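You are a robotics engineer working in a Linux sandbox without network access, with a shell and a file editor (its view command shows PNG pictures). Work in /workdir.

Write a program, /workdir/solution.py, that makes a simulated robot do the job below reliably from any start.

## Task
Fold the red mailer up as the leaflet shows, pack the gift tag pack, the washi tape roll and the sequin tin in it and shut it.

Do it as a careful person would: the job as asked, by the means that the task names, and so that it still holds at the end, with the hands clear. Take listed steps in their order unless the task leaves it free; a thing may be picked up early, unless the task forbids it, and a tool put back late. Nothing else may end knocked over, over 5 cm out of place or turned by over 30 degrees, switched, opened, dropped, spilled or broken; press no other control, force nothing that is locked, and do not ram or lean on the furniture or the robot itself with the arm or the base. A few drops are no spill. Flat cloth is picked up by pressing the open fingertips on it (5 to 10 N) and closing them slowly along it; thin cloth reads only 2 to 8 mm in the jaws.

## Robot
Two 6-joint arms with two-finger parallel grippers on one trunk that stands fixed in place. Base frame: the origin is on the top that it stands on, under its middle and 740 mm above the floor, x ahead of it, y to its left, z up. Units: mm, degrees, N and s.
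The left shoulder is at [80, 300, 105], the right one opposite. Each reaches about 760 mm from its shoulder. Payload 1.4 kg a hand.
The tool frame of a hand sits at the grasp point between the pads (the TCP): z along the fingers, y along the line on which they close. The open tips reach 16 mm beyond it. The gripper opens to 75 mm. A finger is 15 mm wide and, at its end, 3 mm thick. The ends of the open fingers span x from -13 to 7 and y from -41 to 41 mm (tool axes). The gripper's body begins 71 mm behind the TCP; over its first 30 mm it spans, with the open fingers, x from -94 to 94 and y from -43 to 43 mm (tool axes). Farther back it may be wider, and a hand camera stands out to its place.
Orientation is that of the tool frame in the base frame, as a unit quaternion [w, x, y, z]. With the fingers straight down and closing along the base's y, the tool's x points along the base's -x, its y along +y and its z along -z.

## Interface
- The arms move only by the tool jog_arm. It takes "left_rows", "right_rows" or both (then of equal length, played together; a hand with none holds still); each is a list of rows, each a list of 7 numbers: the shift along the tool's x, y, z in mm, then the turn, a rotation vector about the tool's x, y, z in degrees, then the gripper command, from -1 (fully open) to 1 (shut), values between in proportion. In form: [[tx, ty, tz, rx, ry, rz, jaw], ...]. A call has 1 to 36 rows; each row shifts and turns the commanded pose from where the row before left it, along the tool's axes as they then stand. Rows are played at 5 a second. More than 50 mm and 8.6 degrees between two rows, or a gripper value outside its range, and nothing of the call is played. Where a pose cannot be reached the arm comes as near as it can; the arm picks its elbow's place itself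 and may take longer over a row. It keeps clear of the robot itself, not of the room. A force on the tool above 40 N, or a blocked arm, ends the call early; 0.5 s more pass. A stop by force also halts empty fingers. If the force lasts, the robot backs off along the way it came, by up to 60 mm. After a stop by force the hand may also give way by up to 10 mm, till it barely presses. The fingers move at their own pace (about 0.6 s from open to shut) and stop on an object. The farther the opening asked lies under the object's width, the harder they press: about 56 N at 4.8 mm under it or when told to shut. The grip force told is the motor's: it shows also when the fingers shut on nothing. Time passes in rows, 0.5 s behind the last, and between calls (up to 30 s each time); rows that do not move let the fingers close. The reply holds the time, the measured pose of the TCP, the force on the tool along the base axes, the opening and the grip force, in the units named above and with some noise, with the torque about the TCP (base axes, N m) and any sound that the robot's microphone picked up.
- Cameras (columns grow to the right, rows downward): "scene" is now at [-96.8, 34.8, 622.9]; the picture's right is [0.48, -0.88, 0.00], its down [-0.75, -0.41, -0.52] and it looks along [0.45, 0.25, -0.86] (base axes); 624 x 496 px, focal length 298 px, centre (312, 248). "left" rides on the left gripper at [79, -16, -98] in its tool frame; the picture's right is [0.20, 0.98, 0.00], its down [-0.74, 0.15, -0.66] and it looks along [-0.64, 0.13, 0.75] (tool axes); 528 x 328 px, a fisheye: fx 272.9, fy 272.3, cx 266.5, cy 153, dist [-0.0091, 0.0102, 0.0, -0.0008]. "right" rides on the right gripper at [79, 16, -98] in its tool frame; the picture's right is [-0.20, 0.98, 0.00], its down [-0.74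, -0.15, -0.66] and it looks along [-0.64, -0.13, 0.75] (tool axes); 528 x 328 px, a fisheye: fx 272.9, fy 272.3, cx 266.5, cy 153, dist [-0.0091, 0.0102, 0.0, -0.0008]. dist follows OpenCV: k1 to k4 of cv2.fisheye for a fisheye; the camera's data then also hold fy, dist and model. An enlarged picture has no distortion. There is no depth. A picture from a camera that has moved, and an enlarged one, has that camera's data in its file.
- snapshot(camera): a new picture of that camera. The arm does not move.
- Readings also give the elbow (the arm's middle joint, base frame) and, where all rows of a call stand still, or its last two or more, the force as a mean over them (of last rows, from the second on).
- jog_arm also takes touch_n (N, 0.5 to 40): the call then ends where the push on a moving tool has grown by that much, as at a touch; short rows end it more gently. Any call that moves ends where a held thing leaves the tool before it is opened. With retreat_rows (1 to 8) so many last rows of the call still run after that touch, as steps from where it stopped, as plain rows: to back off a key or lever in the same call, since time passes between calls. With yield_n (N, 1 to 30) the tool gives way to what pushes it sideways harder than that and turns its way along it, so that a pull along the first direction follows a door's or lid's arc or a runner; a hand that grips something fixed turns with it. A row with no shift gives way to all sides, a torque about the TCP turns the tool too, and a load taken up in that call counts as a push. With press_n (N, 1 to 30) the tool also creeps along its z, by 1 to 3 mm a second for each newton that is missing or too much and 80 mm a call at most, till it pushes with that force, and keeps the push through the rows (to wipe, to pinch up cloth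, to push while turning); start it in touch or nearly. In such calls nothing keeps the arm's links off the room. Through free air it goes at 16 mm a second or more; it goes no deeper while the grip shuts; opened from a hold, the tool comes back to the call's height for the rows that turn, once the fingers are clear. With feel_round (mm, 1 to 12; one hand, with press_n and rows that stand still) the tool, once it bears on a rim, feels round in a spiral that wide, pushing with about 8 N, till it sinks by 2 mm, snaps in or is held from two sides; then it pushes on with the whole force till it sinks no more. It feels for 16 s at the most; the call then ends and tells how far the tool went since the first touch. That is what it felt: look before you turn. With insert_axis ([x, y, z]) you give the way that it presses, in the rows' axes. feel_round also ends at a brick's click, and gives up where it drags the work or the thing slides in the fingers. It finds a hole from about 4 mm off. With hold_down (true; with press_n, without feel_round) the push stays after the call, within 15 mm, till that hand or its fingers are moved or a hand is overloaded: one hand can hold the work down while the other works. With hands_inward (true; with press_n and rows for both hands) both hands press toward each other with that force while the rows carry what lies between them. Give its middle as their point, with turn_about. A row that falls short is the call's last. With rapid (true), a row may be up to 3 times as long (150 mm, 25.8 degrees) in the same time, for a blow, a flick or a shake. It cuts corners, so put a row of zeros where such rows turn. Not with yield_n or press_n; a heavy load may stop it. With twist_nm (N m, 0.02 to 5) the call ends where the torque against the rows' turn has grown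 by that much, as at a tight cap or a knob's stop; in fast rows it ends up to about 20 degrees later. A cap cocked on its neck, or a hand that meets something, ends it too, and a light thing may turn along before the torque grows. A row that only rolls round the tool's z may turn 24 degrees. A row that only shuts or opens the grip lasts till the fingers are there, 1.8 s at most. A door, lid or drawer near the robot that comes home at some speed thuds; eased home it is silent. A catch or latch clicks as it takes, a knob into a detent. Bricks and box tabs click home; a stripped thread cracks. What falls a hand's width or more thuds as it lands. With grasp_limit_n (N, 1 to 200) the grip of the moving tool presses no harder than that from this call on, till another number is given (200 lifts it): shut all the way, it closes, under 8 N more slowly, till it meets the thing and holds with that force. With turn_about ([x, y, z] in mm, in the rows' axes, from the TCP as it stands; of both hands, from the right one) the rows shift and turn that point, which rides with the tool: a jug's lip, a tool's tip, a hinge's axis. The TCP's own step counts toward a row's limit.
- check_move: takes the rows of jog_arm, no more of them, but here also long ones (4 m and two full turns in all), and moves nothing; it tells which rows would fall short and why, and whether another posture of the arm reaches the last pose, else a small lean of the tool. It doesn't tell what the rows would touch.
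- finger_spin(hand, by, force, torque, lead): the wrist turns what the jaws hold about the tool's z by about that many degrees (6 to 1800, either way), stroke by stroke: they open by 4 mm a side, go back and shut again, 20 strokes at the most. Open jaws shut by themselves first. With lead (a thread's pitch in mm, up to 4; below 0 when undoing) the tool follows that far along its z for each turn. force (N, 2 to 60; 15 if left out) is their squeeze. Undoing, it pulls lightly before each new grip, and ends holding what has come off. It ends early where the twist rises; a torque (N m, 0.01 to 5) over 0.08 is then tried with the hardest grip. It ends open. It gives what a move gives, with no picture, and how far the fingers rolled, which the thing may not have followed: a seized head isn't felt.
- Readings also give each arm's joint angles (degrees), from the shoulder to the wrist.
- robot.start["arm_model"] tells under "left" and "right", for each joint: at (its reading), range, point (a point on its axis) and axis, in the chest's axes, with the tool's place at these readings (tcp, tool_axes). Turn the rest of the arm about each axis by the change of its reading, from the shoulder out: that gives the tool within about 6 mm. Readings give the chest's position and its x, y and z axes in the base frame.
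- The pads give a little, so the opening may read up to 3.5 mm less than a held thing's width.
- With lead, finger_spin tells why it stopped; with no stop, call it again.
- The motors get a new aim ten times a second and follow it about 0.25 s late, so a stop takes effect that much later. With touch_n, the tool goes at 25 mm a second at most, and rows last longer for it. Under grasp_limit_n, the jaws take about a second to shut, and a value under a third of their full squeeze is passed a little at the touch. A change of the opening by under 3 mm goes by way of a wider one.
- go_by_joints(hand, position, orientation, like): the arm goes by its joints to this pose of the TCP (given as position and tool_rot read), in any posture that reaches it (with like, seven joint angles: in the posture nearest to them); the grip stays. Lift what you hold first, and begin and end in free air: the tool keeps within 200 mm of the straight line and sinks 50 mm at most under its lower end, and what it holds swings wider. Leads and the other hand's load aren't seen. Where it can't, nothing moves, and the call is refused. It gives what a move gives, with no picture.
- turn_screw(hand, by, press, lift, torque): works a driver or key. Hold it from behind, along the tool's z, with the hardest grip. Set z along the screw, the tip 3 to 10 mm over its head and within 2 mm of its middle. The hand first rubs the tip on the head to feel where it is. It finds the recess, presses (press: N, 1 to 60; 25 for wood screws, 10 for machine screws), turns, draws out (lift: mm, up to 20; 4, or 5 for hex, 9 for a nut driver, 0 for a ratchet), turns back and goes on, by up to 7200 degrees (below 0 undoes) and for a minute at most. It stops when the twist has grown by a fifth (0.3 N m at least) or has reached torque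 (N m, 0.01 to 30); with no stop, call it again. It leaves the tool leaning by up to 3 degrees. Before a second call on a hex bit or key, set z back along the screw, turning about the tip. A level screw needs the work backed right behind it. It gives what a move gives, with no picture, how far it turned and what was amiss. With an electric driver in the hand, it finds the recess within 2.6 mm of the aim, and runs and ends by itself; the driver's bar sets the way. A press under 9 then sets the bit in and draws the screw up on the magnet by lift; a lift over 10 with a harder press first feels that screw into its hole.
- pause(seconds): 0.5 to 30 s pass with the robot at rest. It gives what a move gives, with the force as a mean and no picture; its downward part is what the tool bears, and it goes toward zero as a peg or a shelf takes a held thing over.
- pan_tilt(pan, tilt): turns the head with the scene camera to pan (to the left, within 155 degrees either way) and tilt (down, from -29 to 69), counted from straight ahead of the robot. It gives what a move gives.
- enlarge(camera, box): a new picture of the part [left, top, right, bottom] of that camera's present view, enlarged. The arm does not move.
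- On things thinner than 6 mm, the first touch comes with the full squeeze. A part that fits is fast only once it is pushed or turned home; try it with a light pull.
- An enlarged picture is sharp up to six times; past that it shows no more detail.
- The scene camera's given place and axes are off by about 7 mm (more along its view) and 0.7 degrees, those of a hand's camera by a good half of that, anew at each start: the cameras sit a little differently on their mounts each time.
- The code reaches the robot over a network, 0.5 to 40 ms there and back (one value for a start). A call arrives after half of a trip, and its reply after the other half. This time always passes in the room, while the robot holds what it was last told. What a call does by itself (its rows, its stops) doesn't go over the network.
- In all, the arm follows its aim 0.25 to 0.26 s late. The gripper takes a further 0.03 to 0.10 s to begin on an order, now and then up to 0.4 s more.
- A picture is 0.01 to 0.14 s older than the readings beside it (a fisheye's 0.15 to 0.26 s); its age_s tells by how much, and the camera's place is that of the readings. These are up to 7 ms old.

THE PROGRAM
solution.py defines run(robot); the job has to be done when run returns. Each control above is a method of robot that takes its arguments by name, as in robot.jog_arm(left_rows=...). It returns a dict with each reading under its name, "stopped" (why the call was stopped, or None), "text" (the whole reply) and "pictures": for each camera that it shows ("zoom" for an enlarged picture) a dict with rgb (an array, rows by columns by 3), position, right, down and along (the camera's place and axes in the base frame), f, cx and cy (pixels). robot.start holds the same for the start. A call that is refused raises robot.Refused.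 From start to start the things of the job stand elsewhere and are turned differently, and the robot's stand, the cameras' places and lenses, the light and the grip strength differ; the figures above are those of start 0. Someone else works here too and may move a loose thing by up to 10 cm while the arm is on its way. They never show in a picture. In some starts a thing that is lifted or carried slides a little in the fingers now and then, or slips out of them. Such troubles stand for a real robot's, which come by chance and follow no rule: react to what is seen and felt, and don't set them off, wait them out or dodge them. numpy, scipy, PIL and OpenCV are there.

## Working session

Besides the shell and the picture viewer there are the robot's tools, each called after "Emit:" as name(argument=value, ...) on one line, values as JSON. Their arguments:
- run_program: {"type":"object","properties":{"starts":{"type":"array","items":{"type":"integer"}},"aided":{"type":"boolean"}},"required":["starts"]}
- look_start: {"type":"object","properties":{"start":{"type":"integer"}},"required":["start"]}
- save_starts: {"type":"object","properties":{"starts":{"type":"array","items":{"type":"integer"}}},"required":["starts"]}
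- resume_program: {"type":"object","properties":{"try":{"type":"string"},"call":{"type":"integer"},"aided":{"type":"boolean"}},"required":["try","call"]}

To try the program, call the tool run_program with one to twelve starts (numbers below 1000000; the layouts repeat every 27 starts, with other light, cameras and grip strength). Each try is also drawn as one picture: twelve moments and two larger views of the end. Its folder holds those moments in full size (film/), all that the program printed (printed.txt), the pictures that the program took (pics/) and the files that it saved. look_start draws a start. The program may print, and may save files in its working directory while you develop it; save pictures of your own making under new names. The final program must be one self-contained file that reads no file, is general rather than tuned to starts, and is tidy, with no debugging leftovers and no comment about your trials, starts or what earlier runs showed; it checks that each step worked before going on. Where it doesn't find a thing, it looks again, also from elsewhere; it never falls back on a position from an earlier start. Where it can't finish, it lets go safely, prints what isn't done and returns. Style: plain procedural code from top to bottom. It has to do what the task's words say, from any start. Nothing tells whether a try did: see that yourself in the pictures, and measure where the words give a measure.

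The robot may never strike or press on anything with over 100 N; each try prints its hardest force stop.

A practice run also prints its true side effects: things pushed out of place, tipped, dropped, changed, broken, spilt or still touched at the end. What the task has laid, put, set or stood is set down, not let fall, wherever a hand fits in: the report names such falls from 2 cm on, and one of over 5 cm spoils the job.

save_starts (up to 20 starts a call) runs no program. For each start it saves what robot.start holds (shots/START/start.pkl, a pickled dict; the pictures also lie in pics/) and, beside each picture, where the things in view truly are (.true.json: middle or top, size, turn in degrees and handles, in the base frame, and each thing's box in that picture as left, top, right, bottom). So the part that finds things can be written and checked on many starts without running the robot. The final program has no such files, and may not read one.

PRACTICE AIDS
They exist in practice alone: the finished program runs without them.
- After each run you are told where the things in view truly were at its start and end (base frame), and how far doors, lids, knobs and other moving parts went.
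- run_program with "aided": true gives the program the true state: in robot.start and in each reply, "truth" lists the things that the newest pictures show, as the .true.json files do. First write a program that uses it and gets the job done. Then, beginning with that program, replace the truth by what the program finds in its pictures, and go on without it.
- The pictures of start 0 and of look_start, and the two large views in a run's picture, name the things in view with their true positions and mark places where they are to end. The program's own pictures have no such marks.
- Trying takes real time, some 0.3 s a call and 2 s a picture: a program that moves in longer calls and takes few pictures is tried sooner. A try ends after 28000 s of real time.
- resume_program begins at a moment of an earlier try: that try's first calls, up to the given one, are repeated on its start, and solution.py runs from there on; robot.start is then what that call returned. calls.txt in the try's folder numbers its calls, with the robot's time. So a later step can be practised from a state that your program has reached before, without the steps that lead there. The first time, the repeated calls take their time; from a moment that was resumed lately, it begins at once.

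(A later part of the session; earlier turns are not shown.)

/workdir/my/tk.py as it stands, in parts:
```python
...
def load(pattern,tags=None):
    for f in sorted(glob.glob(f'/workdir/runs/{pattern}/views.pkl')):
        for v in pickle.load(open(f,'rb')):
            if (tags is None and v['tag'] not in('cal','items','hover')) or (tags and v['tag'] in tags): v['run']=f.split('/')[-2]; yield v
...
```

```bash
cd /workdir; cat my/ops.py
```

```text
def jaw_for(gap):
    return 1 - gap / 37.5


def home(hand):
    p = np.array([290., SIDE[hand] * 300, 120])
    return pose_at(hand, p, leaning(hand, p, 15))


def axes(box):
    B = turn(UP, box['yaw'])
    return B[:, 0], B[:, 1]


def back_off(hand, by=70):
    P, R = S['cmd'][hand]
    move(hand, [(P - by * R[:, 2], R)])


def reach(hand, p, R, jaw, by=70, tip=TIP):
    swing(hand, *pose_at(hand, p - by * R[:, 2], R, tip=tip), jaw=jaw)


def pad_of(R, facing, gap):
    return TIP - np.sign(R[:, 1] @ facing) * np.array([0, gap / 2, 0])


def hold(hand, p, R, newtons, by=60, aside=0):
    reach(hand, p + 12 * UP, R, 1, by)
    press(hand, p, R, newtons, aside)
    st(hand, 'hold')


def slide(box, goal):
    p = inside(box, 0, 0, 3)
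    hand = 'left' if p[1] > -60 else 'right'
    d = np.r_[goal - p[:2], 0]
    d *= min(1.7, 190 / np.linalg.norm(d))
    R = max((leaning(hand, p + d / 2, tilt) for tilt in (0, 8, 15)), key=lambda R: min(3, *(ik(hand, *pose_at(hand, q, R))[1] for q in (p + 50 * UP, p + d + 40 * UP))))
    reach(hand, p + 20 * UP, R, 1, 30)
    p = land(hand, p, R)
    st(hand, 'touch')
    move(hand, [pose_at(hand, p + d * k, R, -4 * UP + 4 * unit(d)) for k in (0, 0.5, 1)], step=12)
    st(hand, 'slid')
    S['held', hand] = p, R
    unpress(hand, 50)


def land(hand, p, R, tip=TIP):
    p = p * [1, 1, 0]
    move(hand, [pose_at(hand, p + 14 * UP, R, None, tip)])
    settle(hand, tries=1)
    move(hand, [pose_at(hand, p - 6 * UP, R, None, tip)], step=5)
    return p + tip_of(hand, tip)[2] * UP


def arc(p, inward, radius, deg):
    a = np.radians(deg)
    along, across = inward * np.cos(a) - UP * np.sin(a), inward * np.sin(a) + UP * np.cos(a)
    return p + radius * (inward - along), along, across


def flip(hand, box, flap, x, deg):
    _, hinge, d, outline = PANELS[flap]
    edge = on({**box, flap: 0}, flap, x, d[1] * (outline @ d).max(), 0) * [1, 1, 0]
    inward = -turn(UP, box['yaw']) @ d
    tipped = lambda a, R: turn(cross(UP, inward), a) @ R
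    anchor_at = edge + 74 * inward + 3 * UP

    def slack(R):
        return min(ik(hand, *pose_at(hand, anchor_at + h * UP, tipped(a, R), None, pad_of(R, -inward, 74)))[1] for a, h in [(-7, 30), (-7, 0), (deg / 2, 40), (deg, 0)])

    choices = [(turn(inward, aside) @ frame(-UP, s * cross(UP, inward)), abs(aside)) for aside in (0, 6, -6, 12, -12, 18, -18) for s in (1, -1)]
    R = max(choices, key=lambda c: min(slack(c[0]), 4) - c[1] / 100 + slack(c[0]) / 1000)[0]
    say('flip slack', slack(R), R[:, 2])
    pusher, anchor = pad_of(R, inward, 74), pad_of(R, -inward, 74)
    swing(hand, *pose_at(hand, edge - 9 * inward + 35 * UP, tipped(-7, R), None, pusher), jaw=jaw_for(74))
    p = land(hand, edge - 9 * inward, tipped(-7, R), pusher)
    move(hand, [pose_at(hand, p + k * inward, tipped(-7, R), -3 * UP + 1.5 * inward, pusher) for k in (0, 18)], step=5)
    st(hand, 'abut', pusher); expect(0, 'abut')
    p = tip_of(hand, pusher) + 74 * inward + 3 * UP
    at = lambda a, n: pose_at(hand, p, tipped(a, R), 2 * inward - n * UP, anchor)
    move(hand, [at(-4, 6), at(-4, 16)], step=6)
    st(hand, 'anchored', anchor); st(hand, '', pusher)
    r = grip(hand, 1, 6, grasp_limit_n=12)
    gap = r[hand + '_width']
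    p, anchor = p - (74 - gap) / 2 * inward, pad_of(R, -inward, gap)
    st(hand, 'squeezed', anchor); say(r[hand + '_finger_force'])
    try:
        for group in np.array_split(np.arange(0, deg + 1, 5), 3):
            if not 52 < S['last'][hand + '_width'] and not DRY: break
            move(hand, [at(a, 20) for a in group], step=8)
            st(hand, 'flip', anchor); expect(0, 'flip', **{flap: group[-1] + 4})
        else:
            move(hand, [at(0.45 * deg, 20)], step=10)
    except Setback:
        pass
    R = S['cmd'][hand][1]
    move(hand, [pose_at(hand, tip_of(hand, anchor) + 2 * UP, R, None, anchor)] * 3, jaw=-1, grasp_limit_n=200)
    anchor = pad_of(R, -inward, 75)
    move(hand, [pose_at(hand, p + 14 * UP, R, None, anchor), pose_at(hand, p + 45 * UP, R, None, anchor)], step=12)
    st(hand, 'flipped', anchor); expect(0, 'flipped', **{flap: deg / 2})


def pinch_front(hand, box, x, R):
    angle = np.radians(box['front'])
    edge_y, edge_z = -61.5 - 64 * np.cos(angle), 1.5 + 64 * np.sin(angle)
    depth = min(26, edge_z - 7)
    p = inside(box, x, max(edge_y + 27, -88), edge_z - depth)
    reach(hand, p, R, -1, depth + 25)
    move(hand, [pose_at(hand, p + 12 * UP, R)])
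    settle(hand, tries=1)
    move(hand, [pose_at(hand, p, R)], step=10)
    st(hand, 'astride'); expect(0, 'astride')
    grip(hand, 1, 5, grasp_limit_n=16)
    st(hand, 'closing')
    move(hand, [pose_at(hand, inside(box, x, -68, 66 - depth), R)], step=5)
    grip(hand, 1, 3, grasp_limit_n=200)
    st(hand, 'gripped'); expect(0, 'gripped', front=88)


def carry(hand, box, goal):
    ex, ey = axes(box)
    C0, C1 = inside(box, 0, 0, 0), inside(goal, 0, -10, 0)
    spin = (goal['yaw'] - box['yaw'] + 180) % 360 - 180

    def route(P, R):
        turns = [(t, turn(UP, t * spin)) for t in np.linspace(0, 1, 11)]
        return [(C0 + t * (C1 - C0) + Q @ (P - C0), Q @ R) for t, Q in turns]

    p = inside(box, 0, -80, 50)
    choices = [(turn(ey, aside) @ frame(-UP, s * ex), abs(aside)) for aside in (0, 10, -10, 20, -20) for s in (1, -1)]
    slack = lambda R: min(ik(hand, *pose)[1] for pose in route(*pose_at(hand, p, R)))
    R = max(choices, key=lambda c: min(slack(c[0]), 6) - c[1] / 100 + slack(c[0]) / 1000)[0]
    pinch_front(hand, box, 24 * np.sign(ex @ (BASE[hand] - C0)), R)
    p = tip_of(hand)
    p = p + (-64 - (p - C0) @ ey) * ey + 4 * UP
    move(hand, route(*pose_at(hand, p, R)), step=20)
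    settle(hand, tries=1)
    shift(hand, -4 * UP)
    st(hand, 'carried'); expect(0, 'carried', **goal)
    P, R = S['cmd'][hand]
    move(hand, [(P - 18 * turn(UP, spin) @ ey, R)] * 3, jaw=-1)
    back_off(hand, 40)
    st(hand, 'left'); expect(0, 'left', front=44)


def hold_wall(box, hand, goal):
    ex, ey = axes(box)
    m = -SIDE[hand]
    y = -61.5 - 32 * np.cos(np.radians(box['front']))
    p = on(box, 'floor', 35 * m, y, 22)
    R = tool(hand, p, lean(-m * ex, 32), ey)
    reach(hand, p, R, -1, 70)
    move(hand, [pose_at(hand, p, R)], step=15)
    settle(hand, tries=1)
    st(hand, 'astride'); expect(0, 'astride')
    R = turn(ex, 7) @ R
    move(hand, [pose_at(hand, p + (-64 - y) * 0.6 * ey + 4 * UP, R)] * 2, jaw=0)
    grip(hand, 1, 3, grasp_limit_n=16)
    grip(hand, 1, 2, grasp_limit_n=200)
    z = tip_of(hand)[2]
    p, R = on(goal, 'floor', 35 * m, -64.5, z), turn(UP, goal['yaw'] - box['yaw']) @ R
    move(hand, [pose_at(hand, p + 6 * UP, R)], step=15)
    settle(hand, tries=1)
    move(hand, [pose_at(hand, p, R), pose_at(hand, p, R, -14 * UP)], step=10)
    S['held', hand] = p, R
    st(hand, 'held'); expect(0, 'held', front=83, **goal)


def fold_ear(box, hand, wall):
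    ex, ey = axes(box)
    m, d = -SIDE[hand], PANELS[wall][2][1]
    ear = (wall + ' ear', m)
    spot = lambda a, r, off=0: on({**box, ear: a}, ear, m * (95 + r), d * 88, -off)
    R = frame(lean(-m * ex, 56), -ey) if d > 0 else tool(hand, spot(0, 40), lean(-m * ex, 54), ey)
    swung = lambda a: turn(UP, -m * (d > 0) * np.clip((a - 30) / 2.2, 0, 42)) @ R
    start = box.get(ear, 0)
    reach(hand, spot(start, 46, 16), R, 1, 60)
    move(hand, [pose_at(hand, spot(start, 46, 16), R)])
    settle(hand, tries=1)
    st(hand, 'by'); expect(0, 'by')
    for group in [(20, 45), (70, 95), (120, 148)]:
        move(hand, [pose_at(hand, spot(a, 42), swung(a), 3 * unit(spot(a, 42, -1) - spot(a, 42))) for a in group], step=8)
        st(hand, 'ear'); expect(0, 'ear', **{wall[0] + 'e_' + 'pm'[m < 0]: group[-1]})
    note(S['robot'].pause(seconds=5)); st(hand, '5s')
    move(hand, [pose_at(hand, spot(a, r), swung(a)) for a, r in [(130, 46), (95, 50), (60, 60)]], step=15)
    back_off(hand, 50)
    st(hand, 'free'); expect(0, 'free', **{wall[0] + 'e_' + 'pm'[m < 0]: 88})


def square_back(box, hand):
    ex, ey = axes(box)
    m = -SIDE[hand]
    R = frame(lean(-m * ex, 60), -ey)
    at = lambda x, y, z, F=None: pose_at(hand, on(box, 'floor', m * x, y, z), R, F)
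    swing(hand, *at(135, 105, 55), jaw=1)
    move(hand, [at(80, 105, 36)], step=15)
    st(hand, 'behind'); expect(0, 'behind')
    move(hand, [at(80, 68, 40, -2 * ey), at(80, 66, 40, -5 * ey)], step=8)
    note(S['robot'].pause(seconds=5)); st(hand, 'square'); expect(0, 'square', back=90)
    move(hand, [at(80, 66, 40), at(85, 88, 40), at(150, 88, 50)], step=8)
    st(hand, 'free'); expect(0, 'free', back=85)


def roll_side(box, worker):
    holder, m = OTHER[worker], -SIDE[worker]
    ex, ey = axes(box)
    held, square = S['held', holder]
    leant = lambda a, b=0: turn(ex, b) @ frame(lean(-m * ex, a), -ey)
    pivot, Q = on(box, 'floor', -98 * m, 0, 0), turn(ey, -9 * m)
    reach(worker, on(box, 'floor', 250 * m, 0, 14), leant(56), 1, 30)
    move(holder, [pose_at(holder, held, square), pose_at(holder, pivot + Q @ (held - pivot) + 3 * UP, Q @ square)], step=8)
    move(worker, [pose_at(worker, on(box, 'floor', 250 * m, 0, 14), leant(56))])
    settle(worker, tries=1)
    st(worker, 'tilted')
    move(worker, [pose_at(worker, on(box, 'floor', 208 * m, 0, 14), leant(56))], step=10)
    st(worker, 'under'); expect(0, 'under', outer_p=15)
    held, square = held + 3 * ey, turn(ex, -8) @ square
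    move(holder, [pose_at(holder, held, square), pose_at(holder, held, square, -14 * UP)], step=8)
    S['held', holder] = held, square
    st(worker, 'flat'); expect(0, 'flat', front=90)

    def at(o, t, i, tilt, front, n, tip=TIP, r=208):
        shape = {**box, ('outer', m): o, ('top', m): t, ('inner', m): i}
        return pose_at(worker, on(shape, ('inner', m), r * m, -5, 0), leant(tilt, front), n * fold(shape)['inner', m][0][:, 2], tip)

    for shapes in [[(20, 3, 5, 56, 0, 1), (40, 5, 10, 52, 0, 1)], [(62, 8, 12, 45, 5, 2), (82, 12, 18, 35, 12, 2)], [(85, 25, 30, 20, 20, 3), (85, 40, 45, 5, 25, 4)]]:
        move(worker, [at(*s) for s in shapes], step=8)
        o, t, i = shapes[-1][:3]
        st(worker, 'roll'); expect(0, 'roll', outer_p=o, top_p=t, inner_p=i)
    pad = lambda gap: pad_of(leant(0, 25), m * ex, gap)
    for gap in (20, 40, 58):
        move(worker, [at(85, 40, 45, 0, 25, 4, pad(gap))] * 2, jaw=jaw_for(gap))
    st(worker, 'open', pad(58)); expect(0, 'open')
    for z, gap in [(55, 58), (40, 50), (30, 40), (24, 32)]:
        move(worker, [pose_at(worker, on(box, 'floor', 104 * m, -5, z), leant(0, 25), -3 * UP, pad(-gap))], step=5, jaw=jaw_for(gap))
        st(worker, 'comb', pad(gap)); expect(0, 'comb')
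    locked = lock_side(box, worker, leant(0, 25))
    expect(0, 'pinch', outer_p=90, top_p=90, inner_p=90)
    grip(worker, jaw_for(36), grasp_limit_n=200); back_off(worker, 90)
    st(worker, 'done')
    return locked


def lock_side(box, hand, R):
    at = lambda z: pose_at(hand, inside(box, -94 * SIDE[hand], -5, z), R)
    clicks = S['clicks']
    for newtons in (6, 3, 12, 2, 8):
        move(hand, [at(24)], step=6)
        for _ in range(7):
            squeezed = grip(hand, 1, 3, grasp_limit_n=200)[hand + '_width']; st(hand, 'squeeze')
            grip(hand, 1, 3, grasp_limit_n=5 if squeezed > 11.5 else newtons)
            if squeezed <= 11.5:
                break
        move(hand, [at(0)], step=3); st(hand, 'drag')
        if DRY or S['clicks'] > clicks:
            return True
        grip(hand, jaw_for(14)); st(hand, 'eased')
        if S['clicks'] > clicks:
            return True
        move(hand, [at(36)], step=8)
    return False


def let_go(hand):
    p, R = S.pop(('held', hand))
    move(hand, [pose_at(hand, tip_of(hand), R)], step=15)
    grip(hand, jaw_for(40))
    leave(hand)


def leave(hand):
    p, R = tip_of(hand) * [1, 1, 0] + 105 * UP, S['cmd'][hand][1]
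    move(hand, [pose_at(hand, p + [0, 40 * SIDE[hand], 0], R), pose_at(hand, p + [-20, 170 * SIDE[hand], 0], R)])
    swing(hand, *home(hand))


def raise_back(box, worker):
    holder, m = OTHER[worker], SIDE[worker]
    ex, ey = axes(box)
    h = on(box, 'floor', -10 * m, -15, 3)
    hold(holder, h, tool(holder, h, lean(ey, 43), ey), 18, 80, 4 * ey)
    expect(0, 'hold')
    box = look('holding')
    crease = on(box, 'floor', 15 * m, 61.5, 0)
    spot = lambda r, a: crease + r * (ey * np.cos(np.radians(a)) + UP * np.sin(np.radians(a)))
    R = tool(worker, spot(260, 5), lean(-ey, 55), UP)
    leant = lambda tilt: frame(lean(-ey, tilt), R[:, 0])
    at = lambda p, tilt, F=None, tip=TIP: pose_at(worker, p, leant(tilt), F, tip)
    pad = pad_of(R, UP, 40)
    swing(worker, *at(spot(258, 0) + 40 * UP, 58, None, pad), jaw=jaw_for(40))
    level = np.clip(58 * np.sin(np.radians(box['tuck'])) - 5, 9, 18)
    move(worker, [at(spot(258, 0) + level * UP, 60, None, pad)])
    settle(worker, tries=1)
    st(worker, 'level', pad)
    move(worker, [at(spot(222, 0) + (level + 2) * UP, 62, None, pad)], step=8)
    st(worker, 'under', pad); expect(0, 'under', lid=8)
    tuck = lambda b, l, t: at(on({**box, 'back': b, 'lid': l, 'tuck': t}, 'tuck', 15 * m, 280), 90 - b - l - t)
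    move(worker, [tuck(4, 8, 14)], step=12)
    grip(worker, 1, 3)
    st(worker, 'pinched'); expect(0, 'pinched', back=5, lid=15, tuck=6)
    for b, l, t in [(25, 12, 0), (50, 10, -5), (75, 8, -22)]:
        move(worker, [tuck(b - 14, l, t), tuck(b - 7, l, t), tuck(b, l, t)], step=20)
        st(worker, 'arc'); expect(0, 'arc', back=b, lid=l, tuck=t)
    move(worker, [tuck(b, 10, t) for b, t in ((60, -12), (48, -5), (35, 0))], step=20)
    grip(worker, jaw_for(30), 2); back_off(worker, 45)
    st(worker, 'off'); expect(0, 'off', back=38, lid=8, tuck=0)
    flat = lambda r, a, tilt, aside: pose_at(worker, spot(r, a), turn(UP, m * aside) @ leant(tilt))
    move(worker, [flat(280, 20, 62, 5), flat(265, 12, 66, 10), flat(215, 13, 70, 15)], step=25, jaw=1)
    st(worker, 'low'); expect(0, 'low', back=25, lid=0)
    move(worker, [flat(205, 35, 78, 20), flat(195, 54, 80, 20)], step=20)
    st(worker, 'lifted'); expect(0, 'lifted', back=54)
    move(worker, [flat(140, 54, 80, 20)], step=15)
    st(worker, 'down'); expect(0, 'down', back=54)
    move(worker, [flat(90, 52, 76, 18), flat(54, 50, 70, 12)], step=15)
    st(worker, 'down'); expect(0, 'down', back=52)
    for a, t, n in [(70, 64, 5), (90, 60, 5), (115, 55, 6), (135, 48, 7), (147, 42, 9)]:
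        move(worker, [at(spot(48, a), t, n * arc(crease, -ey, 1, a)[2])], step=8)
        st(worker, 'over'); expect(0, 'over', back=a, lid=5)
    note(S['robot'].pause(seconds=10)); st(worker, '10s')
    move(worker, [at(spot(r, a), t) for r, a, t in [(52, 115, 52), (55, 85, 58), (75, 55, 60), (140, 30, 55)]], step=15)
    st(worker, 'free'); expect(0, 'free', back=80)


def inside(box, x, y, z):
    return on(box, 'floor', x, y, z)


def grasp_for(hand, p, yaw, tilt):
    out = unit((p - BASE[hand]) * [1, 1, 0])
    ways = [turn(UP, a) @ out for a in range(-90, 91, 15)] if yaw is None else [turn(UP, yaw + a)[:, 0] for a in (0, 180)]

    def merit(R):
        P = pose_at(hand, p, R)[0]
        camera = P + R @ [79, 0, -98] - BASE[hand]
        return min(ik(hand, P, R)[1], ik(hand, P - 85 * R[:, 2], R)[1], (np.hypot(*camera[:2]) - 100) / 2, 15) + 2 * R[:, 2] @ out

    return max((frame(lean(d, t), -d) for d in ways for t in (tilt, tilt - 10)), key=merit)


def pick(hand, name, tilt):
    p, yaw = item_at(name)
    for _ in range(3):
        R = grasp_for(hand, p, yaw, tilt)
        reach(hand, p, R, -1, 85)
        note(S['robot'].pause(seconds=0.5)); keep('hover', hand, snap(hand), name=name)
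        before = p
        p, yaw = item_at(name)
        if np.linalg.norm(p - before) < 20:
            break
    move(hand, [pose_at(hand, p + 22 * UP, R)])
    settle(hand, tries=1)
    move(hand, [pose_at(hand, p - 4 * UP, R)], step=7)
    say('down', tip_of(hand), force(hand))
    move(hand, [pose_at(hand, np.r_[p[:2], tip_of(hand)[2] + 3], R)])
    r = grip(hand, 1, 5, grasp_limit_n=20)
    say('gripped', tip_of(hand), r[hand + '_width'], r[hand + '_finger_force'])
    move(hand, [pose_at(hand, p + 32 * UP, R)], step=15)
    return S['last'][hand + '_width']


def placing(box, hand, x, y, z, tilt):
    ey = axes(box)[1]
    return pose_at(hand, inside(box, -SIDE[hand] * x, y, z), frame(lean(ey, tilt), -ey))


def place(box, hand, x, y, tilt, width):
    at = lambda x, y, z, more=0: placing(box, hand, x, y, z, tilt + more)
    over = min(y, 0) - 25
    swing(hand, *at(190, over, 42))
    expect(0, 'beside')
    move(hand, [at(175, over, 95), at(x, over, 95)])
    expect(0, 'above')
    move(hand, [at(x, y - 5, 75, 4)])
    settle(hand, tries=1)
    expect(0, 'above')
    move(hand, [at(x, y, 28)], step=15)
    settle(hand, tries=1); st(hand, 'low')
    move(hand, [at(x, y, 3)], step=6)
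    st(hand, 'down')
    grip(hand, jaw_for(width + 10), grasp_limit_n=200)
    expect(0, 'open')
    move(hand, [at(x, y, 30), at(x, y - 3, 52)], step=10)


def nudge(box, hand, y, tilt):
    at = lambda x, z: placing(box, hand, x, y, z, tilt)
    move(hand, [at(-20, 50)], step=10, jaw=1)
    settle(hand, tries=1)
    move(hand, [at(-20, 15)], step=8)
    st(hand, 'before'); expect(0, 'before')
    move(hand, [at(19, 15)], step=6)
    settle(hand, tries=1)
    st(hand, 'nudged'); expect(0, 'nudged')
    move(hand, [at(8, 16), at(8, 52)], step=10)


def withdraw(box, hand):
    P, R = S['cmd'][hand]
    ex, ey = axes(box)
    P = P + 25 * UP - 8 * ey
    out = P + 25 * UP - (20 + max(0, (P - inside(box, 0, 0, 0)) @ ey)) * ey
    move(hand, [(P, R), (out, R), (out - SIDE[hand] * 190 * ex, R)])


def hold_box(box, hand, goal):
    ex, ey = axes(box)
    m = -SIDE[hand]
    p = inside(box, 45 * m, -63, 42)
    R = tool(hand, p, lean(-m * ex, 32), ey)
    swing(hand, *pose_at(hand, inside(box, 220 * m, -85, 105), R), jaw=jaw_for(50))
    move(hand, [pose_at(hand, inside(box, 80 * m, -68, 100), R)])
    move(hand, [pose_at(hand, p, R)], step=15)
    settle(hand, tries=1)
    grip(hand, 1, grasp_limit_n=200)
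    S['held', hand] = p, R
    bring(box, hand, goal)


def bring(box, hand, goal):
    p, R = inside(goal, -45 * SIDE[hand], -63, 42), turn(UP, goal['yaw'] - box['yaw']) @ S['held', hand][1]
    move(hand, [pose_at(hand, p + 2 * UP, R)], step=15)
    settle(hand, tries=1)
    move(hand, [pose_at(hand, p, R, -8 * UP)] * 2, step=10)
    S['held', hand] = p, R
    st(hand, 'held'); expect(0, 'held', **goal)


def wing_spot(box, hand, angle, r, off=0):
    m = -SIDE[hand]
    return on({**box, ('wing', m): angle}, ('wing', m), m * (87 + r), 192, -off)


def bend_wings(box):
    ex = axes(box)[0]
    now = {h: box.get(('wing', -SIDE[h]), 0) for h in BASE}

    def at(hand, angle, r=30):
        R = turn(UP, SIDE[hand] * angle) @ frame(lean(SIDE[hand] * ex, 55), -UP)
        return pose_at(hand, wing_spot(box, hand, angle, r, -1.5), R)

    play({h: joint_path(h, *at(h, now[h], 100)) for h in BASE}, dict.fromkeys(BASE, jaw_for(56)))
    both(lambda h: at(h, now[h]), step=20)
    settle_both()
    st('left', 'astride'); expect(0, 'astride')
    both(*[S['cmd'].get] * 4, jaw=1, grasp_limit_n=25)
    st('left', 'pinched'); st('right', '')
    for goal in (dict(left=122, right=35), dict(left=56, right=122), dict(left=58, right=58)):
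        both(*[lambda h, t=t: at(h, now[h] + t * (goal[h] - now[h])) for t in np.linspace(0, 1, 11)[1:]], step=15)
        now = goal
        st('left', 'bent'); st('right', ''); expect(0, 'bent', wing_m=now['left'], wing_p=now['right'])
    both(*[S['cmd'].get] * 2, jaw=jaw_for(40), grasp_limit_n=200)
    both(lambda h: at(h, now[h], 85), lambda h: at(h, 20, 125))
    st('left', 'free'); expect(0, 'free')


def crease_wings(box):
    ex, ey = axes(box)
    R = {h: frame(lean(SIDE[h] * ex, 72), -UP) for h in BASE}
    start = {h: box.get(('wing', -SIDE[h]), 0) for h in BASE}

    def at(hand, angle, r, gap, newtons=0, off=0):
        return pose_at(hand, wing_spot(box, hand, angle, r) - off * SIDE[hand] * ex, R[hand], newtons * SIDE[hand] * ex, pad_of(R[hand], ey, gap))

    tips = lambda tag, gap: [st(h, tag, pad_of(R[h], ey, gap)) for h in BASE]
    play({h: joint_path(h, *at(h, start[h], 38, 62, 0, 45)) for h in BASE}, dict.fromkeys(BASE, jaw_for(62)))
    both(lambda h: at(h, start[h], 38, 62, 0, 16), step=15)
    settle_both()
    tips('by', 62); expect(0, 'by')
    for angles in [(75, 90), (100, 112)]:
        both(*[lambda h, a=a: at(h, a, 38, 62, 3) for a in angles], step=6)
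        tips('pushed', 62); expect(0, 'pushed', wing_m=angles[-1], wing_p=angles[-1])
    for angle, gap in [(130, 42), (146, 30), (162, 18)]:
        both(*[lambda h: at(h, angle, 41, gap, 3)] * 3, step=6, jaw=jaw_for(gap), grasp_limit_n=14)
        tips('over', gap); expect(0, 'over', wing_m=angle, wing_p=angle)
    note(S['robot'].pause(seconds=4)); tips('4s', gap)
    for angle, r, gap in [(150, 40, 24), (136, 38, 31), (118, 34, 35)]:
        both(*[lambda h: at(h, angle, r, gap)] * 2, step=6, jaw=jaw_for(gap), grasp_limit_n=200)
        tips('easing', gap)
    both(lambda h: at(h, 90, 30, gap), lambda h: at(h, 90, 30, gap, 0, 14), step=5)
    tips('eased', gap)
    both(lambda h: at(h, 90, 30, gap, 0, 70), step=20)
    tips('free', gap); expect(0, 'free', wing_m=92, wing_p=92)


def fold_tuck(box, hand):
    m = -SIDE[hand]
    ex, ey = axes(box)
    p = on(box, 'tuck', 55 * m, 278)
    R = frame(lean(-m * ex, 66), -UP)

    def at(lid, tuck, F=None):
        shape = {**box, 'lid': lid, 'tuck': tuck}
        return pose_at(hand, on(shape, 'tuck', 55 * m, 278), turn(ex, box['back'] + lid + tuck - 90) @ R, F)

    reach(hand, p, R, jaw_for(60), 60)
    move(hand, [pose_at(hand, p, R)], step=15)
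    settle(hand, tries=1)
    grip(hand, 1)
    st(hand, 'pinched'); expect(0, 'pinched')
    for group in [[(-4, 15), (-8, 30), (-12, 50)], [(-16, 70), (-20, 90), (-22, 104)]]:
        move(hand, [at(*a) for a in group], step=10)
        st(hand, 'tuck'); expect(0, 'tuck', lid=group[-1][0], tuck=group[-1][1])
    note(S['robot'].pause(seconds=5)); st(hand, '5s')
    move(hand, [at(-12, 80), at(0, 52)], step=12)
    grip(hand, jaw_for(40)); back_off(hand, 60)
    st(hand, 'free'); expect(0, 'free', lid=0, tuck=50)


def pointing(way, azimuth, tilt, roll):
    d = turn(UP, azimuth) @ way
    return frame(lean(d, tilt), turn(lean(d, tilt), roll) @ -d)


def back_stop(box, hand):
    ex, ey = axes(box)
    m = -SIDE[hand]
    R = pointing(-m * ex, 35 * m, 63, 50 * m)
    at = lambda x, y, z, F=None: pose_at(hand, inside(box, m * x, y, z), R, F)
    swing(hand, *at(115, 105, 55), jaw=1)
    expect(0, 'beside')
    move(hand, [at(46, 84, 38)])
    settle(hand, tries=1)
    move(hand, [at(46, 63 + 38 * np.cos(np.radians(box['back'])), 38)], step=6)
    st(hand, 'behind'); expect(0, 'behind')


def shut(box, hand):
    s = SIDE[hand]
    ex, ey = axes(box)
    leant = lambda tilt, aside: turn(ex, tilt) @ frame(lean(s * ex, aside), -s * ex)

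    x, y, _ = inside(box, 0, 38 * np.cos(np.radians(box['back'])), 0)
    square = {**box, 'x': x, 'y': y, 'back': 90}

    def astride(lid, tuck, tilt, aside, widest):
        shape, R = {**(box if lid < 8 else square), 'lid': lid, 'tuck': tuck}, leant(tilt, aside)
        p, n = on(shape, 'tuck', 40 * s, 289 if tuck < 100 else 284, -2), fold(shape)['lid'][0][:, 2]
        gap = min(widest, (on(shape, 'lid', 0, 200, 0) - p) @ n / (turn(ex, tilt) @ ey @ n))
        return pose_at(hand, p, R, fold(shape)['tuck'][0][:, 2], pad_of(R, ey, widest if tuck < 100 else gap)), widest if tuck < 100 else gap

    def on_lid(lid, tilt, gap, newtons, off=0):
        R = leant(tilt, 10)
        return pose_at(hand, on({**square, 'lid': lid}, 'lid', 35 * s, 208, -off), R, -newtons * UP, pad_of(R, -ey, gap))

    (P, R), gap = astride(box['lid'], box['tuck'], 12, 42, 60)
    swing(hand, P + 25 * UP - 125 * s * ex, R, jaw=jaw_for(gap))
    move(hand, [(P + 25 * UP, R), (P + 12 * UP, R)])
    settle(hand, tries=1)
    st(hand, 'over'); expect(0, 'over')
    for shape in [(10, 66, 10, 38, 60), (24, 70, 8, 32, 60), (38, 72, 10, 26, 60), (38, 95, 10, 24, 52), (38, 122, 10, 22, 60),
                  (50, 124, 21, 14, 60), (61, 124, 30, 10, 60)]:
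        pose, gap = astride(*shape)
        move(hand, [pose, pose], step=5, jaw=jaw_for(gap))
        if shape[0] in (24, 50):
            settle(hand, tries=1)
        st(hand, 'lower', pad_of(pose[1], ey, gap)); expect(0, 'lower', back=90, lid=shape[0], tuck=shape[1])
    for lid, tilt, gap in [(70, 30, 40), (76, 18, 42), (80, 5, 58), (84, 0, 72)]:
        move(hand, [on_lid(lid, tilt, gap, 3)] * 2, step=5, jaw=jaw_for(gap))
        st(hand, 'enter', pad_of(R, -ey, gap)); expect(0, 'enter', lid=lid, tuck=98)
    move(hand, [on_lid(91, 0, gap, 10)], step=5)
    st(hand, 'shut', pad_of(R, -ey, gap)); expect(0, 'shut', lid=90, tuck=90)
    note(S['robot'].pause(seconds=4))
    move(hand, [on_lid(90, 0, gap, 0), on_lid(90, 0, gap, 0, 25)], step=10)
    st(hand, 'off')
    at = lambda y, z, newtons=0: pose_at(hand, inside(square, 40 * s, y, z), leant(35, 10), newtons * ey)
    move(hand, [at(-88, 95)], jaw=1)
    move(hand, [at(-88, 48)], step=20)
    move(hand, [at(-62, 48, 2)] * 3, step=6)
    st(hand, 'squared'); expect(0, 'squared')
    move(hand, [at(-85, 48), at(-95, 125)], step=20)
```

```bash
cd /workdir; cat my/main1.py; cat my/dbg.py
```

```text
ALL = STAGES = 'survey front_up back_up side1 side2 pack wings close'
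BENCH = dict(x=275, y=0, yaw=270)


def go_home(*hands):
    play({h: joint_path(h, *home(h)) for h in hands or BASE})


def find_blank():
    score, box = locate_blank(snap('scene'))
    box, quality = fit_edges(close_up(rim_points(box), 12), box, dict(x=30, y=30, yaw=15), (16, 10, 6, 3))
    say('blank', show(box), '%.2f %.2f' % (score, quality), 'true', ts())
    return box


def calibrate(box):
    scene = close_up(rim_points(box), 12)
    pictures = {hand: [] for hand in BASE}
    for hand, m in SIDE.items():
        for x, y, z, azimuth, tilt, roll in VIEWPOINTS:
            swing(hand, *pose_at(hand, [x, m * y, z], pointing(np.array([1., 0, 0]), m * azimuth, tilt, m * roll)), jaw=-1)
            note(S['robot'].pause(seconds=0.5))
            pictures[hand].append(snap(hand)); keep('cal', hand, pictures[hand][-1])
        go_home(hand)
    keep('cal', 'scene', scene)
    box, S['error'] = solve_errors(box, scene, pictures)
    for hand in BASE:
        sync(hand)
    set_gauge(box); say(S['error'])
    return box


def look(tag):
    keep(tag, 'scene', close_up(rim_points(tb()), 25))
    mark(tag); say('LOOK', tag, ts())
    return tb()


def make_side(worker):
    holder = OTHER[worker]
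    hold_wall(look('bench'), holder, BENCH)
    fold_ear(look('held'), worker, 'front')
    fold_ear(look('ear'), worker, 'back')
    square_back(look('ears'), worker)
    if not roll_side(look('squared'), worker): raise Setback('lock')
    go_home(worker)
    let_go(holder)


def survey():
    head(15, 62)
    go_home()
    for k in range(4):
        box = find_blank(); goal = np.array([np.clip(box['x'] + 10, 215, 255), 10])
        if np.hypot(box['x'] - goal[0], box['y'] - goal[1]) < 40: break
        slide(box, goal); go_home()
    box = S['box'] = calibrate(box)
    S['W'] = 'right' if box['yaw'] <= 90 else 'left'; mark('calibrated')


def front_up():
    box = tb(); W = S['W']; m = SIDE[W]
    for k in range(3):
        flip(OTHER[W], box, 'front', -30 * m, 50)
        go_home(); box = look('flipped')
        if box['front'] > 17: break
    else: raise Setback('flip')
    carry(W, box, dict(x=270, y=95 * m, yaw=90 + 90 * m)); go_home(W)
    look('sideways')


def back_up():
    box = tb(); W = S['W'] = 'left' if 90 < box['yaw'] < 270 else 'right'; m = SIDE[W]
    for k in range(3):
        flip(OTHER[W], box, 'tuck', -25 * m, 40)
        go_home(); box = look('flipped')
        if box['tuck'] > 11: break
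    else: raise Setback('flip')
    raise_back(box, OTHER[W])
    go_home(OTHER[W]); unpress(W, 15); back_off(W, 80); go_home(W)
    carry(W, look('back'), dict(x=285, y=55 * m, yaw=90 + 138 * m))
    carry(W, look('turning'), dict(x=280, y=0, yaw=270)); leave(W); mark('benched')


def side1(): make_side('right'); mark('side1')
def side2(): make_side('left'); look('erected')


def pack():
    keep('items', 'scene', head(65, 58)); head(15, 62)
    for n, x, y, tilt in [('gift tag pack', 20, -4, 30), ('washi tape roll', -14, 25, 42), ('sequin tin', -30, -27, 18)]:
        w = pick('left', n, min(tilt, 32))
        box = look('picked')
        place(box, 'left', x, y, tilt, w + 2)
        if 'pack' in n: nudge(box, 'left', y, tilt)
        withdraw(box, 'left'); look('placed')
        say(n, turn(UP, -tb()['yaw']) @ (mine(KNOWN[n]['centre']) - inside(tb(), 0, 0, 0)), KNOWN[n].get('tilt'))
    go_home(); look('packed')


def item_at(n):
    k = KNOWN[n]
    return np.r_[mine(k['centre'])[:2], 9.], k['yaw'] if 'pack' in n else None


def wings():
    bend_wings(look('packed'))
    crease_wings(look('bent')); go_home()
    hold_box(look('creased'), 'right', dict(x=285, y=-15, yaw=270))
    fold_tuck(look('held'), 'left'); go_home('left'); bring(look('tucked'), 'right', dict(x=268, y=-10, yaw=252)); let_go('right'); look('folded')


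def close():
    back_stop(tb(), 'right')
    shut(look('backed'), 'left')
    go_home('left'); back_off('right', 90); go_home()
    note(S['robot'].pause(seconds=10)); look('end')


def job():
    for stage in (STAGES if STATE else ALL).split(): globals()[stage]()


def run(robot):
    begin(robot)
    try:
        job()
    except Setback as e:
        print('SETBACK', e); look('setback')
    finally:
        dump()
import copy, pickle
np.set_printoptions(precision=1, suppress=True, linewidth=200)
STATE=None; DRY=False
KNOWN = {}; LOG = []; VIEWS = []; LINES = []
NAMES = {'front wall': 'front', 'back wall': 'back', 'lid': 'lid', 'tuck flap': 'tuck'}
for _s, _n in ((1, 'right '), (-1, 'left ')):
    for _a, _b in (('front ear', 'front ear'), ('back ear', 'back ear'), ('lid wing', 'wing'), ('outer wall', 'outer'), ('wall top', 'top'), ('inner wall', 'inner')):
        NAMES[_n + _a] = (_b, _s)
def learn(r):
    for t in r.get('truth') or []: KNOWN[t['name']] = t
def mine(p):
    a, b, d = S.get('gauge', (np.zeros(3), np.zeros(3), 0))
    return b + turn(UP, d) @ (np.array(p, float) - a)
def set_gauge(box):
    if 'red mailer' not in KNOWN: return
    m = KNOWN['red mailer']
    S['gauge'] = np.r_[m['centre'][:2], 0], np.array([box['x'], box['y'], 0]), ((box['yaw'] - m['yaw'] + 180) % 360 - 180) * 0.6
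def tb():
    if 'red mailer' not in KNOWN: return S['box']
    m = KNOWN['red mailer']; c = mine(m['centre'])
    box = dict(x=c[0], y=c[1], yaw=(m['yaw'] + S.get('gauge', [0] * 3)[2] + 30) % 360 - 30)
    for n, k in NAMES.items():
        if 'red mailer ' + n in KNOWN: box[k] = KNOWN['red mailer ' + n]['now'] * (1 if isinstance(k, str) else 1)
    return box
def short(k): return k[0].upper() if isinstance(k, str) else ''.join(w[0] for w in k[0].split()) + '+-'[k[1] < 0]
def show(b): return f"({b['x']:.0f},{b['y']:.0f},{b['yaw']:.0f}) " + ' '.join(f'{short(k)}{v:.0f}' for k, v in b.items() if k in PANELS and abs(v) > 2.5 and (isinstance(k, str) or k[0] == 'wing' or not 65 < b.get(('inner', k[1]), 0)))
def ts():
    m = KNOWN.get('red mailer')
    return show(tb()) + (f" tilt{m['tilt']:.0f}" if m and m['tilt'] > 1 else '')
def say(*a): LINES.append(' '.join(map(str, a)))
def state(): return copy.deepcopy({k: v for k, v in S.items() if k not in ('robot', 'last', 'scene', 'strict')})
def mark(tag):
    if LOG and tag: LOG[-1].setdefault('tags', []).append(tag); LOG[-1]['S'] = state(); LOG[-1]['known'] = dict(KNOWN)
def st(hand, tag='', tip=TIP):
    b = tb(); B = turn(UP, b['yaw'])
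    i = lambda v: ','.join('%.0f' % a for a in v)
    mark(tag)
    say(tag, hand[0], i(B.T @ (tip_of(hand, tip) - [b['x'], b['y'], 0])), 'F', i(B.T @ force(hand)), 'w%.0f' % S['last'][hand + '_width'], ts())
class Spy:
    def __init__(s, robot): s.robot = robot; s.start = robot.start; s.Refused = robot.Refused
    def __getattr__(s, name):
        def call(**k):
            r = getattr(s.robot, name)(**k); learn(r)
            if 'left_position' in r: LOG.append(dict(clock=r.get('clock', 0), known=dict(KNOWN), r={k: v for k, v in r.items() if k not in ('pictures', 'text', 'truth')}))
            if r.get('stopped') or [k for k in r if 'reach' in k]: say('STOP', r.get('stopped'), [r[k] for k in r if 'reach' in k])
            if r.get('heard'): say('HEARD', r['heard'])
            return r
        return call
def keep(tag, camera, view, **more):
    if not DRY: VIEWS.append(dict(tag=tag, camera=camera, picture={k: v for k, v in view.items() if k not in ('redness', 'hidden', 'vote', 'pose', 'q')}, last={k: v for k, v in S['last'].items() if k not in ('pictures', 'text', 'truth')},
                 error=dict(S['error']), truth=tb() if KNOWN else None, tilt=KNOWN.get('red mailer', {}).get('tilt'), items={n: (mine(k['centre']), k.get('yaw')) for n, k in KNOWN.items() if 'mailer' not in n}, **more))
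def dump():
    pickle.dump(LOG, open('log.pkl', 'wb')); pickle.dump(VIEWS, open('views.pkl', 'wb')); open('lines.txt', 'w').write('\n'.join(LINES) + '\n')
def expect(*a, **k): pass
_begin = begin
def begin(robot):
    global STATE
    if not DRY and robot.start['clock'] < 1: STATE = None
    _begin(Spy(robot))
    if STATE: S.update(STATE[0]); KNOWN.update(STATE[1])
    learn(robot.start)
    if STATE: S['scene'] = snap('scene')
```

```bash
cd /workdir; cat my/tk.py my/tk1.py my/dry.py my/state.py b.sh; ls runs | tail -20; ls runs/069_start22; python3 - <<'E'
import pickle,glob
for f in sorted(glob.glob('runs/06[89]*/views.pkl')):
    V=pickle.load(open(f,'rb'))
    print(f,[v['tag'] for v in V if v['tag']!='cal'])
E
```

```text
import sys,pickle,glob,time
exec(open('/workdir/my/tv.py').read())
def say(*a): pass
def load(pattern,tags=None):
    for f in sorted(glob.glob(f'/workdir/runs/{pattern}/views.pkl')):
        for v in pickle.load(open(f,'rb')):
            if (tags is None and v['tag'] not in('cal','items','hover')) or (tags and v['tag'] in tags): v['run']=f.split('/')[-2]; yield v
def view_of(v):
    S.update(last=v['last'],error=v['error']); return prepare(v['picture'],v['camera'])
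exec(open('/workdir/my/tk.py').read())
import collections
rng=np.random.default_rng(1)
short=lambda k: k if k in('x','y','yaw') else k[0].upper() if isinstance(k,str) else ''.join(w[0] for w in k[0].split())+'+-'[k[1]<0]
D=collections.defaultdict(list); T0=time.time(); ims=[]
pats=sys.argv[1].split(',')
for v in [v for p in pats for v in load(p)]:
    t=v['tag']; tr=v['truth']
    if t in('wing1','wing2','in','lowered','entered','setback') or (v['run'][:3]=='069' and t in('creased','tucked','end')): continue
    w=view_of(v)
    spread=dict(x=10,y=10,yaw=4)
    for k in('front','back','lid','tuck'):
        if tr.get(k,0)>3 or tr.get('back',0)>30: spread[k]=3
    if t=='flipped': spread['front']=20; spread['tuck']=8
    if t in('sideways','turning','bench','held'): spread['front']=8
    if t in('back','ears','squared','bench','turning','tucked'): spread['back']=8
    if t in('ear','ears'):
        for k in PANELS:
            if 'ear' in k[0] and tr.get(k,0)>20 and tr.get(('outer',k[1]),0)<20: spread[k]=15
    if t in('bench','erected'):
        for m in(1,-1):
            if tr.get(('outer',m),0)>20: spread.update({(n,m):20 for n in('outer','top','inner')})
    if t in('bent','creased'): spread.update({('wing',m):15 for m in(1,-1)})
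    if t in('tucked','end'): spread.update(tuck=15,lid=15 if t=='end' else 5)
    prior={**tr,**{k:tr.get(k,0)+s*rng.normal() for k,s in spread.items()}}
    b1=fit_region(w,prior,spread)
    b2,q=fit_edges(w,b1,spread,(6,4,3))
    e=lambda b:{k:b[k]-tr.get(k,0) for k in spread}
    worst=max(spread,key=lambda k:abs(e(b2)[k])*(k[0] not in('top','inner')))
    if abs(e(b2)[worst])>7 or misfit(w,b2)>250:
        im=overlay(w,b2); cv2.putText(im,f"{v['run']} {t} {short(worst)} {tr.get(worst,0):.0f}>{b2[worst]:.0f} m{misfit(w,b2):.0f}",(5,30),0,0.95,(255,255,0),2); ims.append(im)
    D[t].append((e(b1),e(b2),q,misfit(w,b2),misfit(w,tr),v['run']))
for t,L in D.items():
    keys=dict.fromkeys(k for l in L for k in l[0])
    print(t,len(L),'q %.2f..%.2f'%(min(l[2] for l in L),max(l[2] for l in L)),'mis',[int(l[3]) for l in L])
    for i in(1,): print('   ',' '.join('%s %.0f..%.0f'%(short(k),min(a),max(a)) for k in keys for a in[[l[i][k] for l in L if k in l[i]]]))
print((time.time()-T0)/sum(map(len,D.values())))
print(len(ims)); sheet(ims[:20],5,(390,310))
import sys,pickle,json;sys.path.insert(0,'/workdir/my');sys.path.insert(0,'/workdir')
import geo,numpy as np
import solution as M
from scipy.spatial.transform import Rotation as Rot
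if M.STATE: M.KNOWN.update(M.STATE[1])
box=eval(sys.argv[1]) if len(sys.argv)>1 else M.tb()
raw=M.pose_at; seen=set()
def warn(k,msg):
    if k not in seen: seen.add(k); print('!!',msg)
def where():
    f=sys._getframe(); out=[]
    while f:
        n=f.f_code.co_name
        if f.f_code.co_filename.endswith('solution.py') and n not in('run','job','play','move','call','<listcomp>','<lambda>','<genexpr>'): out.append(f'{n}:{f.f_lineno}')
        f=f.f_back
    return '<'.join(out[:3])
def pose_at(hand,p,R,F=None,tip=M.TIP):
    if F is not None:
        q,sl=M.ik(hand,*raw(hand,p,R,F,tip))
        if sl<1: warn(('L',where(),hand),f'line {where()} loaded {hand} q={np.round(q)} slack {sl:.0f}')
    return raw(hand,p,R,None,tip)
M.pose_at=pose_at
class Mock:
    Refused=RuntimeError
    def __init__(s):
        s.pose={h:(np.array([397.,sg*295,115]),np.diag([-1.,1,-1])) for h,sg in(('left',1),('right',-1))}; s.gap={h:75 for h in s.pose}; s.rows=0; s.calls=0
        if M.STATE: s.pose=dict(M.STATE[0]['cmd']); s.gap={h:37.5*(1-j) for h,j in M.STATE[0]['jaw'].items()}
        for k in [k for k in (M.STATE[0] if M.STATE else []) if k[0]=='held' and M.STATE[0][k]]: s.pose[k[1]]=M.STATE[0]['cmd'][k[1]]=raw(k[1],*M.STATE[0][k])
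        s.start=s.reply()
    def reply(s):
        r={'stopped':None,'text':'','pictures':{k:dict(rgb=np.zeros((496,624,3),'u1'),position=np.array([-97,0,620.]),right=np.array([0,-1.,0]),down=np.array([-.86,0,-.5]),along=np.array([.5,0,-.86]),f=298,cx=312,cy=248) for k in('scene','zoom','left','right')}}
        for h,(P,R) in s.pose.items():
            x,y,z,w=Rot.from_matrix(R).as_quat()
            r.update({h+'_position':P,h+'_tool_rot':[w,x,y,z],h+'_ft_force':[0,0,0.],h+'_wrist_torque':[0,0,0.],h+'_width':s.gap[h],h+'_finger_force':0})
        r['truth']=[dict(name='red mailer',centre=[box['x'],box['y'],2],yaw=box['yaw'],tilt=0)]+[dict(name='red mailer '+n,now=box.get(k,0)) for n,k in M.NAMES.items()]
        return r
    def jog_arm(s,**k):
        rows={h:k[h+'_rows'] for h in s.pose if h+'_rows' in k}; s.calls+=1
        for i in range(len(list(rows.values())[0])):
            s.rows+=1
            for h in rows:
                r=rows[h][i]; P,R=s.pose[h]; s.pose[h]=P+R@r[:3],R@Rot.from_rotvec(r[3:6],degrees=True).as_matrix(); s.gap[h]=37.5*(1-r[6])
                if np.linalg.norm(r[:3])>50 or np.linalg.norm(r[3:6])>8.6: warn(('row',where()),f'line {where()} row too long')
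                P,R=s.pose[h]
                for n,V in geo.hand_solids(h,s.gap[h]).items():
                    z=(P+V@R.T)[:,2].min()
                    if z<(5 if not n.startswith('fing') else -8): warn((n,where(),h),f'line {where()} {h} {n} z={z:.0f}')
            f=sys._getframe(); names=[]
            while f: names.append(f.f_code.co_name); f=f.f_back
            if {'swing','go_home','withdraw'}&set(names):
                pl=geo.fold(box)
                for h in rows:
                    P,R=s.pose[h]; pts=P+np.vstack([geo.fill(V,4) for V in geo.hand_solids(h,s.gap[h]).values()])@R.T
                    d,n=min((geo.poly_dist(pts,n,pl).min(),str(n)) for n in geo.PANELS)
                    if d<12: warn(('sw',s.calls,h,n),f'{names[2:6]} {h} sweeps {n} {d:.0f} row {i}')
            n,d=geo.selfclear(s.pose)
            if d<8: warn((n,where()),f'line {where()} self {n} {d}')
        return s.reply()
    def __getattr__(s,n): return lambda **k:s.reply()
rob=Mock()
def expect(show=False,tag='',**k):
    for n,v in k.items(): box[eval(n.replace('_p',"',1)").replace('_m',"',-1)").replace('fe',"('front ear").replace('be',"('back ear").replace('outer',"('outer").replace('inner',"('inner").replace('top',"('top").replace('wing',"('wing")) if n[-2:] in('_p','_m') else n]=v
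    M.learn(M.note(rob.reply()))
    geo.report(rob.pose,rob.gap,box,tag=tag)
    if show: IMS.append(geo.draw(rob.pose,rob.gap,box))
IMS=[]; M.DRY=True
M.snap=lambda c:None; M.look=lambda *a,**k:M.tb(); M.keep=lambda *a,**k:None; M.say=print; M.mine=lambda p:np.array(p,float); M.true_pose=M.motor_pose=lambda h,P,R:(P,R)
if M.STATE: M.STATE[0].pop('gauge',0)
M.expect=expect; M.st=lambda *a,**k:None; M.dump=lambda:None
M.run(rob); print('calls',rob.calls,'rows',rob.rows)
if IMS: geo.show(IMS)
import sys,glob,pickle,numpy as np
d=glob.glob(f'/workdir/runs/{sys.argv[1]}*')[0]
calls=[l.split() for l in open(d+'/calls.txt') if l[0].isdigit()]
L=pickle.load(open(d+'/log.pkl','rb'))
if len(sys.argv)==2:
    for e in L:
        if e.get('tags'): 
            n=[c[0] for c in calls if abs(float(c[1])-e['clock'])<0.11]; print(n[-1] if n else '?',*e['tags'],end='; ')
    print(); sys.exit()
t=float([c for c in calls if c[0]==sys.argv[2]][0][1])
e=[e for e in L if e['clock']<t+0.11][-1]
print('import base64; STATE=pickle.loads(base64.b64decode(%r))'%__import__('base64').b64encode(pickle.dumps((e['S'],e['known']))))
#!/bin/bash
cd /workdir; cat "$@" > solution.py; python3 -c "import solution"
064_start2
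064_start4
065_start1
065_start11
065_start4
066_start1
067_start1
068_start1
069_start2
069_start22
069_start3
069_start5
069_start9
070_start22
071_start22
072_start22
073_start22
074_start22
075_start22
076_start22
calls.txt
film
film.png
lines.txt
log.pkl
pics
printed.txt
solution.py
views.pkl
runs/068_start1/views.pkl ['flipped', 'holding', 'back', 'turning', 'bench', 'held', 'ear', 'ears', 'squared', 'bench', 'held', 'ear', 'ears', 'squared', 'erected', 'items', 'hover', 'picked', 'placed', 'hover', 'picked', 'placed', 'hover', 'picked', 'placed', 'packed']
runs/069_start2/views.pkl ['flipped', 'sideways', 'flipped', 'holding', 'back', 'turning', 'bench', 'held', 'ear', 'ears', 'squared', 'bench', 'held', 'ear', 'ears', 'squared', 'erected', 'items', 'hover', 'picked', 'placed', 'hover', 'picked', 'placed', 'hover', 'picked', 'placed', 'packed', 'packed', 'held', 'wing1', 'held', 'wing2', 'creased', 'lowered', 'tucked', 'in', 'end']
runs/069_start22/views.pkl ['flipped', 'sideways', 'flipped', 'holding', 'back', 'turning', 'bench', 'held', 'ear', 'ears', 'squared', 'bench', 'held', 'ear', 'ears', 'squared', 'erected', 'items', 'hover', 'picked', 'placed', 'hover', 'picked', 'placed', 'hover', 'picked', 'placed', 'packed', 'packed', 'held', 'wing1', 'held', 'wing2', 'creased', 'lowered', 'tucked', 'in', 'end']
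runs/069_start3/views.pkl ['flipped', 'sideways', 'flipped', 'holding', 'back', 'turning', 'bench', 'held', 'ear', 'ears', 'squared', 'bench', 'held', 'ear', 'ears', 'squared', 'erected', 'items', 'hover', 'picked', 'setback']
runs/069_start5/views.pkl ['flipped', 'flipped', 'sideways', 'flipped', 'holding', 'back', 'turning', 'bench', 'held', 'ear', 'ears', 'squared', 'bench', 'held', 'ear', 'ears', 'squared', 'erected', 'items', 'hover', 'picked', 'placed', 'hover', 'picked', 'placed', 'hover', 'picked', 'placed', 'packed', 'packed', 'held', 'wing1', 'held', 'wing2', 'creased', 'lowered', 'tucked', 'in', 'end']
runs/069_start9/views.pkl ['flipped', 'flipped', 'sideways', 'flipped', 'flipped', 'flipped', 'holding', 'back', 'turning', 'bench', 'held', 'ear', 'ears', 'squared', 'bench', 'held', 'ear', 'ears', 'squared', 'erected', 'items', 'hover', 'picked', 'placed', 'hover', 'picked', 'placed', 'hover', 'picked', 'placed', 'packed', 'packed', 'held', 'wing1', 'held', 'wing2', 'creased', 'lowered', 'tucked', 'in', 'end']
```

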